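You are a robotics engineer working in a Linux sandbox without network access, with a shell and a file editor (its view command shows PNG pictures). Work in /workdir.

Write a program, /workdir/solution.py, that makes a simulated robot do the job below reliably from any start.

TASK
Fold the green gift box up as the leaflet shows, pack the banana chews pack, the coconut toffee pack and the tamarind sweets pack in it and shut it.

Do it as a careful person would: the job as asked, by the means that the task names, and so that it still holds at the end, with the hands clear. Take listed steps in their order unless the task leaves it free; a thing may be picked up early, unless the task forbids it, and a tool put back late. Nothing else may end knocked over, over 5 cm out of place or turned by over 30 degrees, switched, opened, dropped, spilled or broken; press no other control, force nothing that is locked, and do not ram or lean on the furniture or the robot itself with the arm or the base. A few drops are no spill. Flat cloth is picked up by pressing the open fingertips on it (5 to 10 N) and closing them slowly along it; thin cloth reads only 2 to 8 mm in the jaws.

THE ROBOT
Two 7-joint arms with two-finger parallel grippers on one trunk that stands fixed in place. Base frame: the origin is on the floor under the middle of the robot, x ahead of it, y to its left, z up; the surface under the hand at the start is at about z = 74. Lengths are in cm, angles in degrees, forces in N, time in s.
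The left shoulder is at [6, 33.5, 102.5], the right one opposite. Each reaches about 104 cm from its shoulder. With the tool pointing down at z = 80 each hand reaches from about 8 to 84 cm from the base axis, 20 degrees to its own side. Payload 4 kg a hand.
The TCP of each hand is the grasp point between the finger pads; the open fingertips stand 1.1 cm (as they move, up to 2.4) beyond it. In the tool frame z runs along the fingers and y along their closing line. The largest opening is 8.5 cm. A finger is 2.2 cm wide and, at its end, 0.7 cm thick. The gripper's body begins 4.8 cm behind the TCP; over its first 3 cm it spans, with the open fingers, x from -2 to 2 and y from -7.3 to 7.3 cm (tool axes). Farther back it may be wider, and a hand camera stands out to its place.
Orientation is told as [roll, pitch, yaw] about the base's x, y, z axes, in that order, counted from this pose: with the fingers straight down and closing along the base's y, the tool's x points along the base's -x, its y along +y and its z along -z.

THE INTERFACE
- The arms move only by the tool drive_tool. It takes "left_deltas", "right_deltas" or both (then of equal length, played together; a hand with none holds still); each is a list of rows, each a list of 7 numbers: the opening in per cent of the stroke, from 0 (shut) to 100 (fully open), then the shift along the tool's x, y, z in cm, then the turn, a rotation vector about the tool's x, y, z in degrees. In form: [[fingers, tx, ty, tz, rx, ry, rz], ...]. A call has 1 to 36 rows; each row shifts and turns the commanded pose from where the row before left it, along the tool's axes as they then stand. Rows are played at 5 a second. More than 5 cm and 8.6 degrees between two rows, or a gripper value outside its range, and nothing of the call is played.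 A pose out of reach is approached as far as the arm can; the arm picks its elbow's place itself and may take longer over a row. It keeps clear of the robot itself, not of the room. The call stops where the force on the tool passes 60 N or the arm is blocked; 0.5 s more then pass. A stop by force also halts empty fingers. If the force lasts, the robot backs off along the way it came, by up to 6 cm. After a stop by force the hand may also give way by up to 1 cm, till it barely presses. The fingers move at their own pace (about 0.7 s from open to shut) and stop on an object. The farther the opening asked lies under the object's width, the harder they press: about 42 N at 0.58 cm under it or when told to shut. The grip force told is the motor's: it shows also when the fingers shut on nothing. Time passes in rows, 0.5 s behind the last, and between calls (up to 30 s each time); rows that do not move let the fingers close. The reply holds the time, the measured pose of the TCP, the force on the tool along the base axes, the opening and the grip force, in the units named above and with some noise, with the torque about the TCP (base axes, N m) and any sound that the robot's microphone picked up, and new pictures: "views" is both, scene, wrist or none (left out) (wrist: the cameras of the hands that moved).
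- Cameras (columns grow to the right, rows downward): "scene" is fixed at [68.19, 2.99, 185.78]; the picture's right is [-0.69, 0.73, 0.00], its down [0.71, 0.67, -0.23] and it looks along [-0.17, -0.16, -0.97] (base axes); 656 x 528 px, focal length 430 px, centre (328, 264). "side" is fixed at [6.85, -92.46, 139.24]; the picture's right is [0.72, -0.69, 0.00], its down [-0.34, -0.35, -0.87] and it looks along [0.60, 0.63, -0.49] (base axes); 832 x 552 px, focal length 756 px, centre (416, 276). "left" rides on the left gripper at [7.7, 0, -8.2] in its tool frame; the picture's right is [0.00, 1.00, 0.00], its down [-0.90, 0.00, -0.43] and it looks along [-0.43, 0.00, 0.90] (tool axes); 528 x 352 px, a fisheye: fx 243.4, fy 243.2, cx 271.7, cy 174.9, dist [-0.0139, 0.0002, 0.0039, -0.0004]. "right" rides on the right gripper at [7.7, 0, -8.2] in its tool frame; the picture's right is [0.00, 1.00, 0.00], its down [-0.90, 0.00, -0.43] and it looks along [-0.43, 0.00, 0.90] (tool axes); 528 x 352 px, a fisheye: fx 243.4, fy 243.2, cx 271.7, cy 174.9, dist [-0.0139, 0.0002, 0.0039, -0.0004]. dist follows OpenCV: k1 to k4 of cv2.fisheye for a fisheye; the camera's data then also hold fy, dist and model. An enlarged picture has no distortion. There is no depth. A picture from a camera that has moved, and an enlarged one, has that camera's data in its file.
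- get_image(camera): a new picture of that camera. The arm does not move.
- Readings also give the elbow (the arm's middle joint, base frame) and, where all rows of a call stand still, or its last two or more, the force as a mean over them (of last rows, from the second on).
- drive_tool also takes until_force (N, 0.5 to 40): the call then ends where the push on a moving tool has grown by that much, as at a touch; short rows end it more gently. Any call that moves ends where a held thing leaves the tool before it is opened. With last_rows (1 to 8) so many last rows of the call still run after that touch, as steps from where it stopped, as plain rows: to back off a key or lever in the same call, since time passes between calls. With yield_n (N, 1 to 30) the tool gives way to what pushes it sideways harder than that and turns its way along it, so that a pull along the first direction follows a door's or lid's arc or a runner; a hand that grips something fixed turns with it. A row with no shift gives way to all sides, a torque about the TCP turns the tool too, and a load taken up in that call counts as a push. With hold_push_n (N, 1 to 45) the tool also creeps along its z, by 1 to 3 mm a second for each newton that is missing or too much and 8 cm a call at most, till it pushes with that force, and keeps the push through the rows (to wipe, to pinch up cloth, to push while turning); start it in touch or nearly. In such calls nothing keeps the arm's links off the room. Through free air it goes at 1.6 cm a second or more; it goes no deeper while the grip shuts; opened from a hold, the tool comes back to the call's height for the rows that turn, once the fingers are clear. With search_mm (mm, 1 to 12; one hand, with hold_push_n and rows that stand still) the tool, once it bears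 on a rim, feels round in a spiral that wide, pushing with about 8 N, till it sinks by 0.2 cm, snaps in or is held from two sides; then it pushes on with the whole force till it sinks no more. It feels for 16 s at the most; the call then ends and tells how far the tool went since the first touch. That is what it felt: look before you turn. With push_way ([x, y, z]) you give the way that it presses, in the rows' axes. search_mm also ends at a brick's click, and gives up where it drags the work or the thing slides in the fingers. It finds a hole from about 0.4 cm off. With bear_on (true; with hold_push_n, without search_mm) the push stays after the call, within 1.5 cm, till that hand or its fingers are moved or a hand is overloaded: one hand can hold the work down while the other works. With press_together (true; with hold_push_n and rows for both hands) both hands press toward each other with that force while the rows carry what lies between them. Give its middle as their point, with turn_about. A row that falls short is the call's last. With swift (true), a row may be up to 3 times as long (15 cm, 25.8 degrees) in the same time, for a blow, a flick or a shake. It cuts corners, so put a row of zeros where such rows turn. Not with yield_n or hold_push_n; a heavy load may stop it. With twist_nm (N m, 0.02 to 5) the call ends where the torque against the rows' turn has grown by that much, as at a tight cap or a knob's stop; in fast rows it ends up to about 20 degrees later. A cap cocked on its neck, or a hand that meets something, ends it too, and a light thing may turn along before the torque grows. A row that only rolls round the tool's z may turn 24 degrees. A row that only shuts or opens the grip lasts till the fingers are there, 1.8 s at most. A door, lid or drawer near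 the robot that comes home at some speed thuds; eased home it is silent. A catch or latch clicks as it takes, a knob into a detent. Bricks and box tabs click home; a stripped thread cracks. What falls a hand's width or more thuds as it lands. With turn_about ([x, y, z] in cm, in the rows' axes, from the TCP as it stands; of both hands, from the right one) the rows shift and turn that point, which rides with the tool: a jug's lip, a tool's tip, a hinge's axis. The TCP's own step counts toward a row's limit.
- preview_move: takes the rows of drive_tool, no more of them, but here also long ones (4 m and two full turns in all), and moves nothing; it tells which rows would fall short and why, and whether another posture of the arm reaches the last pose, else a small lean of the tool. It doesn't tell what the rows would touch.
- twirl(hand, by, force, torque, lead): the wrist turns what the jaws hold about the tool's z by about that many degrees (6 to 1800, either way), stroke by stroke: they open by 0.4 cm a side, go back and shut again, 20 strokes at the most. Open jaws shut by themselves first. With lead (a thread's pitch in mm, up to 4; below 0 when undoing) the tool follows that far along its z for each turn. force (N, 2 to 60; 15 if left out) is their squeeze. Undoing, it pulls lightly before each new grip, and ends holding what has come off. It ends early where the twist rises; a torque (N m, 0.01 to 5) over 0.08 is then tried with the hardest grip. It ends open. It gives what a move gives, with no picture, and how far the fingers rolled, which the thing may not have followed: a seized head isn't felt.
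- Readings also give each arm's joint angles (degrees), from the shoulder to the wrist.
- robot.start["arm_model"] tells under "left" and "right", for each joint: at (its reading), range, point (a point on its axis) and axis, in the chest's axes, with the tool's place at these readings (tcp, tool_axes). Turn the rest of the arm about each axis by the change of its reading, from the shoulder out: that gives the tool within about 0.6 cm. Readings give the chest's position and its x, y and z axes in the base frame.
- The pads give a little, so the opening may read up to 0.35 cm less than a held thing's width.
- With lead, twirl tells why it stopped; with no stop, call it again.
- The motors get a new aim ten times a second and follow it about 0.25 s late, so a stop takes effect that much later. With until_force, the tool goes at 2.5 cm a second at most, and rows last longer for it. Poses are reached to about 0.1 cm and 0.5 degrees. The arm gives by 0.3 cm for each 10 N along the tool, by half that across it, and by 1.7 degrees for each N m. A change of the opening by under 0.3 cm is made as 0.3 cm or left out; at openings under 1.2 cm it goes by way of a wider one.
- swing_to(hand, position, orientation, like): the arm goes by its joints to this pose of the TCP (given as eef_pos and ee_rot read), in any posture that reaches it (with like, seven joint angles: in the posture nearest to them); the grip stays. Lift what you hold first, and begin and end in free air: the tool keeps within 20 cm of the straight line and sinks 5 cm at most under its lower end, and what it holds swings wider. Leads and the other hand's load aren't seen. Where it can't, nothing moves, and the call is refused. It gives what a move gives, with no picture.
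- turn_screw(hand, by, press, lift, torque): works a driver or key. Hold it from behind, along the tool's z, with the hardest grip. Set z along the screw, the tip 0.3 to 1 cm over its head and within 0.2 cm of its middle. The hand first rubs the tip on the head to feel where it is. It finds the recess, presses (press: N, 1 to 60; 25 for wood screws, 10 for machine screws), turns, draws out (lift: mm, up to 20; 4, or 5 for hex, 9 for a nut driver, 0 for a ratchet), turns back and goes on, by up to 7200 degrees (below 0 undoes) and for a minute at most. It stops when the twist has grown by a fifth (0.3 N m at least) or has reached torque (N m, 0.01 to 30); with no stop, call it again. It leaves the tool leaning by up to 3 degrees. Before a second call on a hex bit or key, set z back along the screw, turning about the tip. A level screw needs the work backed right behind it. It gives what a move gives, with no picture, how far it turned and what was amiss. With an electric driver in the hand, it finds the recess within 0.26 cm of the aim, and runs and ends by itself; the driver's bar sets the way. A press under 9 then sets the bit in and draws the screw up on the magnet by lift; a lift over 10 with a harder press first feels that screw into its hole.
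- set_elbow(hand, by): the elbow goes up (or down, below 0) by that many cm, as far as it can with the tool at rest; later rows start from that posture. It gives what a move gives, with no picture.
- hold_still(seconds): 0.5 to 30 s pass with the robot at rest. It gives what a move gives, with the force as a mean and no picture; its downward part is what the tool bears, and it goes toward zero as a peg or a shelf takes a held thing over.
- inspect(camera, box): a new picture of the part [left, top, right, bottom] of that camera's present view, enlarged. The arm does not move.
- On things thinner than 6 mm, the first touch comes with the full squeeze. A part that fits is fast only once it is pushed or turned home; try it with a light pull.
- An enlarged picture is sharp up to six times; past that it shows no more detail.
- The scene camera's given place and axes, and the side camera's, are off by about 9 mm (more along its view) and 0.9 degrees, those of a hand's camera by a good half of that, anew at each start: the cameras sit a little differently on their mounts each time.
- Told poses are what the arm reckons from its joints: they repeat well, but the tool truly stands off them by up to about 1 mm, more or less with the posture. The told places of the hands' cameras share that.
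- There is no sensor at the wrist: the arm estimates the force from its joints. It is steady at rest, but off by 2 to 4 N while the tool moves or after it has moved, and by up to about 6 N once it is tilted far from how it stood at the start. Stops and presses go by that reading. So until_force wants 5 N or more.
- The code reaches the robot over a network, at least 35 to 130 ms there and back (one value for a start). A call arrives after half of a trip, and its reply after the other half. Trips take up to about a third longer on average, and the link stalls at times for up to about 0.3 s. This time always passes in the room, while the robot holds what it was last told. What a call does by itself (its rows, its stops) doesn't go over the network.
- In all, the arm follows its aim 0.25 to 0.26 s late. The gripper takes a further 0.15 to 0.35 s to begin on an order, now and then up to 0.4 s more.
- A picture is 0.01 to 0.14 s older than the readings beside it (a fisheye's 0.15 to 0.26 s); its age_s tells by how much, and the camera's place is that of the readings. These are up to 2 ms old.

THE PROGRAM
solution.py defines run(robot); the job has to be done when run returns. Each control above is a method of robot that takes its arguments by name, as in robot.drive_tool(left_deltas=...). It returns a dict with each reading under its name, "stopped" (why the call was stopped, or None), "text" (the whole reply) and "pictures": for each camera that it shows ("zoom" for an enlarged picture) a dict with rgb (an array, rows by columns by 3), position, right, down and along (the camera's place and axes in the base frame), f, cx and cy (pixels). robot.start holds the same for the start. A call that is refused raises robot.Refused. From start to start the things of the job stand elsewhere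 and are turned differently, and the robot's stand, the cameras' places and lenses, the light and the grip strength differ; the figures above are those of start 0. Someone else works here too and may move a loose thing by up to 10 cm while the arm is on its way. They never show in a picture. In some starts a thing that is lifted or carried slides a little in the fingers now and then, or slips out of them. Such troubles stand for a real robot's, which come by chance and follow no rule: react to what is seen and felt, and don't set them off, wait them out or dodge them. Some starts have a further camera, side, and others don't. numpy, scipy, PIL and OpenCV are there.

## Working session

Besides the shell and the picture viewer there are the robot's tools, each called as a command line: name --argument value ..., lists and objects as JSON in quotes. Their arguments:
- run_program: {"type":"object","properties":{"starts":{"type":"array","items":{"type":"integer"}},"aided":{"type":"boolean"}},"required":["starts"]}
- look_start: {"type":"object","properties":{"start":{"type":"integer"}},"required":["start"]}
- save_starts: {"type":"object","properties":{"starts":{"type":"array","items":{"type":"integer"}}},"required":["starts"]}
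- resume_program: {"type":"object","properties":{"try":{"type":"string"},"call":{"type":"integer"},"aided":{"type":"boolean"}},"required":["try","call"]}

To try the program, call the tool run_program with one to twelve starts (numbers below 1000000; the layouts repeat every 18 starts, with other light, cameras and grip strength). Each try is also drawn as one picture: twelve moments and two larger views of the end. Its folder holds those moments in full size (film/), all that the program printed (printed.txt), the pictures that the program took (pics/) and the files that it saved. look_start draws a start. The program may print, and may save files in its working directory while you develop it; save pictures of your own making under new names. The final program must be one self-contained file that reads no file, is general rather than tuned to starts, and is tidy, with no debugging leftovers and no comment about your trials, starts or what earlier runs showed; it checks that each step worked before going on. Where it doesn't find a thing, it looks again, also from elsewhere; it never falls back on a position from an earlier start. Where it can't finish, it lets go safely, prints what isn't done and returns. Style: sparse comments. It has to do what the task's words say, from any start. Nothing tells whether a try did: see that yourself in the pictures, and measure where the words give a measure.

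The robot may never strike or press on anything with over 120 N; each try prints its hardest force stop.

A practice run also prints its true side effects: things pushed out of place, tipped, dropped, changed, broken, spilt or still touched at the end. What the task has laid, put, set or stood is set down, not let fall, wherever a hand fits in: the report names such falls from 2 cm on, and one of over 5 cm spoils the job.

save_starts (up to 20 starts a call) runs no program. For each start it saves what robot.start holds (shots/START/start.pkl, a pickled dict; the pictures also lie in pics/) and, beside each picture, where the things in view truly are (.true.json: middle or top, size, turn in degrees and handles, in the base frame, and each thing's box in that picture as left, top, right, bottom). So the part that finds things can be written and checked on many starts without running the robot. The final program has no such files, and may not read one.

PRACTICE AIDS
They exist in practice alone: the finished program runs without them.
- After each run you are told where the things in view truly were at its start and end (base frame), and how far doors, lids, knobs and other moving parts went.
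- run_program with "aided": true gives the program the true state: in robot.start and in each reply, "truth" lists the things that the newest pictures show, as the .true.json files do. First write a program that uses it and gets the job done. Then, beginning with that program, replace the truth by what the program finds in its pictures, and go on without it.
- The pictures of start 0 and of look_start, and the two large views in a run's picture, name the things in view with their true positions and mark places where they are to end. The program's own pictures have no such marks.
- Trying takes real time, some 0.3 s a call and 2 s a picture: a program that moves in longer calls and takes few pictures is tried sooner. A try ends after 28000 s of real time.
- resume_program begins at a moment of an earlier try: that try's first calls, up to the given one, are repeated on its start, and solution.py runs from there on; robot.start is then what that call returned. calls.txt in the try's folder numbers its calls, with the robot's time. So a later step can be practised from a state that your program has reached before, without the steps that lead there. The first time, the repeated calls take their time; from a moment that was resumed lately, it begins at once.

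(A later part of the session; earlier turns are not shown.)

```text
truly, at the end (base frame, cm): green gift box middle [52.9, 11.2, 74.1], turned -90.0 degrees; banana chews pack middle [53.7, 17.7, 75.4], turned -180.0 degrees; green gift box inside top [53.3, 11.2, 74.3], turned -90.0 degrees; coconut toffee pack middle [53.3, 5.0, 75.4], turned 179.0 degrees; green gift box left wall top middle [53.0, 21.7, 80.6], turned to 91.0 degrees (shut 90.0, open 0.0); green gift box right wall top middle [52.9, 0.6, 80.7], turned to 85.6 degrees (shut 90.0, open 0.0); green gift box left front ear middle [49.3, 21.7, 77.3], turned to 89.6 degrees (shut 90.0, open 0.0); green gift box left outer wall middle [53.0, 22.0, 77.4], turned to 89.6 degrees (shut 90.0, open 0.0); green gift box right outer wall middle [52.9, 0.3, 77.4], turned to 89.6 degrees (shut 90.0, open 0.0); green gift box left lid wing middle [53.0, 20.7, 78.0], turned to 93.0 degrees (shut 90.0, open 0.0); green gift box left inner wall middle [53.0, 21.3, 77.4], turned to 88.4 degrees (shut 90.0, open 0.0); green gift box right lid wing middle [52.9, 1.5, 78.0], turned to 91.7 degrees (shut 90.0, open 0.0); green gift box right inner wall middle [52.9, 1.0, 77.5], turned to 93.7 degrees (shut 90.0, open 0.0); green gift box left back ear middle [56.6, 21.7, 77.2], turned to 89.6 degrees (shut 90.0, open 0.0); green gift box right back ear middle [56.5, 0.6, 77.2], turned to 89.6 degrees (shut 90.0, open 0.0); green gift box lid middle [53.0, 11.2, 80.4], turned to 90.9 degrees (shut 90.0, open 0.0)
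truly, parts that move: green gift box right front ear turns from 90 (shut) to 0 (open) degrees: -0 at the start, -34.4 to 152.9 on the way, 89.6 at the end; green gift box right outer wall turns from 90 (shut) to 0 (open) degrees: 0 at the start, -0.1 to 90.5 on the way, 89.6 at the end; green gift box left inner wall turns from 90 (shut) to 0 (open) degrees: 0 at the start, 0 to 137.7 on the way, 88.4 at the end; green gift box right wall top turns from 90 (shut) to 0 (open) degrees: 0 at the start, 0 to 88.9 on the way, 85.6 at the end; green gift box front wall turns from 90 (shut) to 0 (open) degrees: 0 at the start, 0 to 147.4 on the way, 89.2 at the end; green gift box left wall top turns from 90 (shut) to 0 (open) degrees: 0 at the start, 0 to 92.7 on the way, 91 at the end; green gift box right inner wall turns from 90 (shut) to 0 (open) degrees: 0 at the start, -0.1 to 137.4 on the way, 93.7 at the end; green gift box left back ear turns from 90 (shut) to 0 (open) degrees: 0 at the start, -53.4 to 151.1 on the way, 89.6 at the end

start 129: the program ran to its end; ended at 904 s after 373 calls; force stops 0; side effects: none; picture: runs/071_start129/film.png
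truly, at the start (base frame, cm): green gift box middle [46.9, 12.5, 74.1], turned -109.0 degrees; banana chews pack middle [39.3, 41.0, 75.1], turned -31.0 degrees; green gift box inside top [47.2, 12.3, 74.3], turned -109.0 degrees; coconut toffee pack middle [51.3, 49.0, 75.1], turned 54.0 degrees; tamarind sweets pack middle [41.3, -27.9, 75.1], turned -39.0 degrees; green gift box left front ear middle [42.0, 28.4, 74.1], turned to -0.0 degrees (shut 90.0, open 0.0); green gift box right outer wall middle [42.2, -0.8, 74.1], turned to 0.0 degrees (shut 90.0, open 0.0); green gift box right wall top middle [41.1, -4.2, 74.1], turned to 0.0 degrees (shut 90.0, open 0.0); green gift box right front ear middle [33.2, 2.9, 74.1], turned to -0.0 degrees (shut 90.0, open 0.0); green gift box right inner wall middle [39.9, -7.6, 74.1], turned to 0.0 degrees (shut 90.0, open 0.0); green gift box left wall top middle [52.6, 29.2, 74.1], turned to 0.0 degrees (shut 90.0, open 0.0); green gift box left inner wall middle [53.8, 32.5, 74.1], turned to 0.0 degrees (shut 90.0, open 0.0); green gift box left outer wall middle [51.5, 25.8, 74.1], turned to 0.0 degrees (shut 90.0, open 0.0); green gift box right back ear middle [51.7, -3.5, 74.1], turned to 0.0 degrees (shut 90.0, open 0.0); green gift box front wall middle [37.5, 15.7, 74.1], turned to 0.0 degrees (shut 90.0, open 0.0); green gift box left back ear middle [60.5, 22.0, 74.1], turned to 0.0 degrees (shut 90.0, open 0.0)
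truly, at the end (base frame, cm): green gift box middle [53.9, 10.1, 74.1], turned -91.0 degrees; banana chews pack middle [54.6, 16.5, 75.4], turned 0.0 degrees; green gift box inside top [54.3, 10.0, 74.3], turned -91.0 degrees; coconut toffee pack middle [54.4, 4.0, 75.4], turned -2.0 degrees; tamarind sweets pack middle [54.7, 10.2, 75.4], turned -1.0 degrees; green gift box right wall top middle [53.8, -0.5, 80.7], turned to 86.5 degrees (shut 90.0, open 0.0); green gift box left wall top middle [54.1, 20.6, 80.6], turned to 90.7 degrees (shut 90.0, open 0.0); green gift box right front ear middle [50.1, -0.4, 77.3], turned to 89.6 degrees (shut 90.0, open 0.0); green gift box left front ear middle [50.4, 20.6, 77.3], turned to 89.6 degrees (shut 90.0, open 0.0); green gift box right outer wall middle [53.7, -0.8, 77.4], turned to 89.6 degrees (shut 90.0, open 0.0); green gift box left outer wall middle [54.1, 20.9, 77.4], turned to 89.6 degrees (shut 90.0, open 0.0); green gift box left lid wing middle [54.1, 19.7, 78.0], turned to 90.2 degrees (shut 90.0, open 0.0); green gift box right inner wall middle [53.8, -0.1, 77.5], turned to 92.8 degrees (shut 90.0, open 0.0); green gift box right lid wing middle [53.7, 0.5, 78.0], turned to 94.3 degrees (shut 90.0, open 0.0); green gift box left inner wall middle [54.1, 20.2, 77.4], turned to 88.7 degrees (shut 90.0, open 0.0); green gift box right back ear middle [57.3, -0.5, 77.2], turned to 89.6 degrees (shut 90.0, open 0.0)
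truly, parts that move: green gift box left front ear turns from 90 (shut) to 0 (open) degrees: -0 at the start, -30.8 to 154.3 on the way, 89.6 at the end; green gift box right outer wall turns from 90 (shut) to 0 (open) degrees: 0 at the start, -0.1 to 90.5 on the way, 89.6 at the end; green gift box right wall top turns from 90 (shut) to 0 (open) degrees: 0 at the start, 0 to 89.7 on the way, 86.5 at the end; green gift box right front ear turns from 90 (shut) to 0 (open) degrees: -0 at the start, -34.4 to 154.7 on the way, 89.6 at the end; green gift box right inner wall turns from 90 (shut) to 0 (open) degrees: 0 at the start, 0 to 137.1 on the way, 92.8 at the end; green gift box left wall top turns from 90 (shut) to 0 (open) degrees: 0 at the start, 0 to 92.3 on the way, 90.7 at the end; green gift box left inner wall turns from 90 (shut) to 0 (open) degrees: 0 at the start, 0 to 137.5 on the way, 88.7 at the end; green gift box left outer wall turns from 90 (shut) to 0 (open) degrees: 0 at the start, -0.1 to 90.5 on the way, 89.6 at the end

start 130: the program ran to its end; ended at 906 s after 365 calls; force stops 0; side effects: none; picture: runs/071_start130/film.png
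truly, at the start (base frame, cm): green gift box middle [60.7, 11.5, 74.1], turned -179.0 degrees; banana chews pack middle [34.7, 39.5, 75.1], turned 175.0 degrees; green gift box inside top [60.7, 11.1, 74.3], turned -179.0 degrees; coconut toffee pack middle [57.5, 31.1, 75.1], turned -47.0 degrees; tamarind sweets pack middle [44.5, -27.9, 75.1], turned 177.0 degrees; green gift box right back ear middle [47.3, 1.6, 74.1], turned to 0.0 degrees (shut 90.0, open 0.0); green gift box right lid wing middle [48.8, -8.4, 74.1], turned to 0.0 degrees (shut 90.0, open 0.0); green gift box right inner wall middle [39.4, 11.3, 74.1], turned to 0.0 degrees (shut 90.0, open 0.0); green gift box right wall top middle [43.0, 11.3, 74.1], turned to 0.0 degrees (shut 90.0, open 0.0); green gift box right outer wall middle [46.6, 11.3, 74.1], turned to 0.0 degrees (shut 90.0, open 0.0); green gift box right front ear middle [47.1, 21.1, 74.1], turned to -0.0 degrees (shut 90.0, open 0.0); green gift box front wall middle [60.5, 21.4, 74.1], turned to 0.0 degrees (shut 90.0, open 0.0); green gift box back wall middle [60.8, 1.6, 74.1], turned to -0.0 degrees (shut 90.0, open 0.0); green gift box lid middle [60.9, -8.1, 74.1], turned to 0.0 degrees (shut 90.0, open 0.0); green gift box tuck flap middle [61.0, -17.5, 74.1], turned to -0.0 degrees (shut 90.0, open 0.0); green gift box left front ear middle [74.0, 21.4, 74.1], turned to -0.0 degrees (shut 90.0, open 0.0)
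truly, at the end (base frame, cm): green gift box middle [53.3, 12.0, 74.1], turned -91.0 degrees; banana chews pack middle [54.3, 18.1, 75.4], turned 180.0 degrees; green gift box inside top [53.7, 12.0, 74.3], turned -91.0 degrees; coconut toffee pack middle [53.6, 5.7, 75.4], turned -2.0 degrees; tamarind sweets pack middle [53.6, 12.1, 75.4], turned 180.0 degrees; green gift box right wall top middle [53.1, 1.5, 80.7], turned to 89.5 degrees (shut 90.0, open 0.0); green gift box left wall top middle [53.5, 22.5, 80.6], turned to 92.3 degrees (shut 90.0, open 0.0); green gift box right front ear middle [49.4, 1.5, 77.3], turned to 89.6 degrees (shut 90.0, open 0.0); green gift box left front ear middle [49.8, 22.6, 77.3], turned to 89.6 degrees (shut 90.0, open 0.0); green gift box right outer wall middle [53.1, 1.1, 77.4], turned to 89.6 degrees (shut 90.0, open 0.0); green gift box left outer wall middle [53.5, 22.8, 77.4], turned to 89.6 degrees (shut 90.0, open 0.0); green gift box right lid wing middle [53.1, 2.4, 78.0], turned to 92.7 degrees (shut 90.0, open 0.0); green gift box left lid wing middle [53.5, 21.6, 78.0], turned to 92.0 degrees (shut 90.0, open 0.0); green gift box right inner wall middle [53.1, 1.8, 77.5], turned to 89.8 degrees (shut 90.0, open 0.0); green gift box left inner wall middle [53.5, 22.1, 77.4], turned to 87.1 degrees (shut 90.0, open 0.0); green gift box right back ear middle [56.7, 1.4, 77.2], turned to 89.6 degrees (shut 90.0, open 0.0)
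truly, parts that move: green gift box right back ear turns from 90 (shut) to 0 (open) degrees: 0 at the start, -24.4 to 149.2 on the way, 89.6 at the end; green gift box right lid wing turns from 90 (shut) to 0 (open) degrees: 0 at the start, -0.4 to 157.8 on the way, 92.7 at the end; green gift box right inner wall turns from 90 (shut) to 0 (open) degrees: 0 at the start, 0 to 136.2 on the way, 89.8 at the end; green gift box right wall top turns from 90 (shut) to 0 (open) degrees: 0 at the start, 0 to 92.6 on the way, 89.5 at the end; green gift box right outer wall turns from 90 (shut) to 0 (open) degrees: 0 at the start, -0.1 to 90.5 on the way, 89.6 at the end; green gift box right front ear turns from 90 (shut) to 0 (open) degrees: -0 at the start, -33.8 to 155.1 on the way, 89.6 at the end; green gift box front wall turns from 90 (shut) to 0 (open) degrees: 0 at the start, 0 to 147.2 on the way, 89.2 at the end; green gift box back wall turns from 90 (shut) to 0 (open) degrees: -0 at the start, -0 to 151.3 on the way, 91.2 at the end

start 131: the program ran to its end; ended at 881 s after 350 calls; force stops 0; side effects: none; picture: runs/071_start131/film.png
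truly, at the start (base frame, cm): green gift box middle [45.5, 7.4, 74.1], turned -119.0 degrees; banana chews pack middle [41.1, 36.0, 75.1], turned -31.0 degrees; green gift box inside top [45.8, 7.2, 74.3], turned -119.0 degrees; coconut toffee pack middle [62.6, 28.9, 75.1], turned -41.0 degrees; tamarind sweets pack middle [44.5, -29.0, 75.1], turned -115.0 degrees; green gift box right back ear middle [47.5, -9.2, 74.1], turned to 0.0 degrees (shut 90.0, open 0.0); green gift box right outer wall middle [38.7, -5.0, 74.1], turned to 0.0 degrees (shut 90.0, open 0.0); green gift box right wall top middle [36.9, -8.1, 74.1], turned to 0.0 degrees (shut 90.0, open 0.0); green gift box back wall middle [54.2, 2.5, 74.1], turned to -0.0 degrees (shut 90.0, open 0.0); green gift box right inner wall middle [35.2, -11.2, 74.1], turned to 0.0 degrees (shut 90.0, open 0.0); green gift box left inner wall middle [55.8, 25.9, 74.1], turned to 0.0 degrees (shut 90.0, open 0.0); green gift box right lid wing middle [56.9, -12.8, 74.1], turned to 0.0 degrees (shut 90.0, open 0.0); green gift box left front ear middle [43.5, 23.9, 74.1], turned to -0.0 degrees (shut 90.0, open 0.0); green gift box left wall top middle [54.1, 22.8, 74.1], turned to -0.0 degrees (shut 90.0, open 0.0); green gift box right front ear middle [30.4, 0.3, 74.1], turned to -0.0 degrees (shut 90.0, open 0.0); green gift box lid middle [62.7, -2.2, 74.1], turned to -0.0 degrees (shut 90.0, open 0.0)
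truly, at the end (base frame, cm): green gift box middle [54.0, 11.5, 74.1], turned -92.0 degrees; banana chews pack middle [54.6, 18.0, 75.4], turned -2.0 degrees; green gift box inside top [54.4, 11.5, 74.3], turned -92.0 degrees; coconut toffee pack middle [54.0, 5.2, 75.4], turned -3.0 degrees; tamarind sweets pack middle [54.5, 11.5, 75.4], turned -2.0 degrees; green gift box left wall top middle [54.4, 22.0, 80.6], turned to 91.5 degrees (shut 90.0, open 0.0); green gift box right wall top middle [53.6, 1.0, 80.7], turned to 85.0 degrees (shut 90.0, open 0.0); green gift box left front ear middle [50.7, 22.1, 77.3], turned to 89.6 degrees (shut 90.0, open 0.0); green gift box left outer wall middle [54.4, 22.3, 77.4], turned to 89.6 degrees (shut 90.0, open 0.0); green gift box right front ear middle [49.9, 1.1, 77.3], turned to 89.6 degrees (shut 90.0, open 0.0); green gift box right outer wall middle [53.6, 0.6, 77.4], turned to 89.6 degrees (shut 90.0, open 0.0); green gift box left lid wing middle [54.3, 21.1, 78.0], turned to 92.6 degrees (shut 90.0, open 0.0); green gift box left inner wall middle [54.4, 21.6, 77.4], turned to 87.8 degrees (shut 90.0, open 0.0); green gift box right lid wing middle [53.6, 1.9, 78.0], turned to 92.5 degrees (shut 90.0, open 0.0); green gift box right inner wall middle [53.6, 1.3, 77.5], turned to 94.3 degrees (shut 90.0, open 0.0); green gift box left back ear middle [58.0, 21.8, 77.2], turned to 89.6 degrees (shut 90.0, open 0.0)
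truly, parts that move: green gift box right back ear turns from 90 (shut) to 0 (open) degrees: 0 at the start, -31.9 to 152.9 on the way, 89.6 at the end; green gift box right outer wall turns from 90 (shut) to 0 (open) degrees: 0 at the start, -0.1 to 90.5 on the way, 89.6 at the end; green gift box right wall top turns from 90 (shut) to 0 (open) degrees: 0 at the start, 0 to 88.3 on the way, 85 at the end; green gift box back wall turns from 90 (shut) to 0 (open) degrees: -0 at the start, -0 to 154.7 on the way, 91.2 at the end; green gift box right inner wall turns from 90 (shut) to 0 (open) degrees: 0 at the start, 0 to 137.2 on the way, 94.3 at the end; green gift box left inner wall turns from 90 (shut) to 0 (open) degrees: 0 at the start, 0 to 136.9 on the way, 87.8 at the end; green gift box right lid wing turns from 90 (shut) to 0 (open) degrees: 0 at the start, -0.4 to 157 on the way, 92.5 at the end; green gift box left front ear turns from 90 (shut) to 0 (open) degrees: -0 at the start, -29.2 to 153.8 on the way, 89.6 at the end
```

```bash
cd /workdir; ls runs | tail -15; grep -nE "TROUBLE|NOT DONE|Failed|out of reach" runs/071_start*/log.txt; for s in 124 125; do echo == $s; tail -30 runs/071_start$s/log.txt; done
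```

```text
068_start103
069_start103
070_start103
071_start120
071_start121
071_start122
071_start123
071_start124
071_start125
071_start126
071_start127
071_start128
071_start129
071_start130
071_start131
runs/071_start120/log.txt:116:TROUBLE the coconut pack slipped out
runs/071_start121/log.txt:137:NOT DONE shut the lid
runs/071_start125/log.txt:42:    raise Failed(f'the {name} pack was not found')
runs/071_start125/log.txt:43:<run_path>.Failed: the banana pack was not found
runs/071_start129/log.txt:103:TROUBLE the tamarind pack slipped out
== 124
   in box [-6.   0.5 90.2]
#277 coconut 0.78 [64.2 38.0 -1.0] err[-0.0 0.1 0.0]
#280 gripped: l[-0.1 0.1 0.9] F[1 1 -0] g4.79 box[0.1 -0.0 0.1] 
#285 LOOK t758 [54.2 10.9 -89.1] q1.00 box[0.1 -0.1 -0.1] LID-26
#288 coconut 0.69 [54.4 7.6 0.0] err[-0.3 0.1 -1.0]
#289 down: l[3.5 0.7 1.2] F[-1 0 4] g4.79 box[0.1 -0.1 -0.2] 
#298 LOOK t778 [54.1 10.9 -89.2] q0.92 box[0.1 -0.0 0.1] LID-26
#298 coconut 0.75 [55.0 4.8 -1.0] err[0.1 0.1 0.0]
   in box [ 6.2  0.8 88.2]
#300 tamarind 0.85 [40.9 -32.8 350.0] err[-0.0 -0.0 0.0]
#303 gripped: r[0.1 -0.0 1.3] F[-0 -1 -0] g4.60 box[0.1 -0.0 0.1] 
#308 LOOK t793 [54.1 10.9 -89.2] q0.88 box[0.1 -0.0 0.1] LID-26
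#311 tamarind 0.72 [54.4 11.0 1.0] err[-0.1 0.1 0.0]
#312 down: r[0.0 0.6 1.6] F[1 0 -0] g4.60 box[0.1 -0.0 0.0] 
#320 LOOK t810 [54.1 10.9 -89.2] q0.93 box[0.1 -0.0 0.1] LID-26
#320 tamarind 0.82 [54.6 11.0 1.0] err[-0.1 0.0 0.0]
   in box [-0.1  0.5 90.2]
#326 LOOK t816 [54.1 10.9 -89.2] q0.93 box[0.1 -0.0 0.0] LID-26
#326 banana 0.70 [54.4 17.4 1.0] err[0.0 -0.1 0.0]
   in box [-6.5  0.4 90.2]
#332 LOOK t822 [54.1 11.0 -89.2] q0.94 box[0.2 -0.0 0.1] LID-26
#332 coconut 0.73 [54.9 4.7 -1.0] err[0.0 0.1 -1.0]
   in box [ 6.3  0.8 88.2]
#332 STEP stand the lid up
#340 LOOK t843 [54.0 10.9 -89.0] q0.91 box[-0.0 -0.1 0.1] LID-3/-6
#341 STEP shut the lid
#343 low: l[-0.1 -3.2 8.3] F[-0 0 4] g5.05[11 30 -16 120 16 7 53] box[-0.0 0.2 -0.0] LID73 TK111
#344 shut: l[0.1 -4.7 7.2] F[-2 4 13] g7.33 box[0.0 -1.8 -0.8] LID76 TK101
   #346>> stopped in row 4 (left hand): the held thing left the tool; the commanded pose is now the measured one
#351 LOOK t883 [52.1 10.9 -89.7] q0.99 box[0.1 -0.0 -0.2] LID99 TK90
== 125
#36 banana 0.49 [35.4 37.0 179.0] err[0.3 -1.0 -1.0]
#38 banana 0.44 [35.3 37.2 179.0] err[0.2 -0.8 -1.0]
#40 banana 0.69 [35.3 37.3 179.0] err[0.2 -0.7 -1.0]
#42 banana 0.43 [35.2 37.3 179.0] err[0.1 -0.7 -1.0]
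#44 banana 0.49 [35.4 37.0 179.0] err[0.3 -1.0 -1.0]
#46 banana 0.43 [35.5 41.2 180.0] err[0.4 3.2 0.0]
#48 banana 0.53 [35.3 37.3 179.0] err[0.2 -0.7 -1.0]
#50 banana 0.45 [35.4 37.3 179.0] err[0.3 -0.7 -1.0]
#52 banana 0.49 [35.4 37.0 179.0] err[0.3 -1.0 -1.0]
Traceback (most recent call last):
  File "solution.py", line 1387, in run
    try: job.work()
         ~~~~~~~~^^
  File "solution.py", line 1301, in work
    self.lay_out()
    ~~~~~~~~~~~~^^
  File "solution.py", line 964, in lay_out
    self.clear_the_way(table, room)
    ~~~~~~~~~~~~~~~~~~^^^^^^^^^^^^^
  File "solution.py", line 787, in clear_the_way
    self.park(s, name, spot)
    ~~~~~~~~~^^^^^^^^^^^^^^^
  File "solution.py", line 806, in park
    self.sight_pack(s, name)
    ~~~~~~~~~~~~~~~^^^^^^^^^
  File "solution.py", line 734, in sight_pack
    raise Failed(f'the {name} pack was not found')
<run_path>.Failed: the banana pack was not found

#52 FAILED: l[0.0 0.1 12.9] F[0 2 3] g8.51[-59 30 -69 126 38 49 147] r[-7.8 65.2 36.9] F[-2 -0 1] g8.51[-24 10 -39 84 6 88 166] box[-0.7 -0.1 -0.2] 
```

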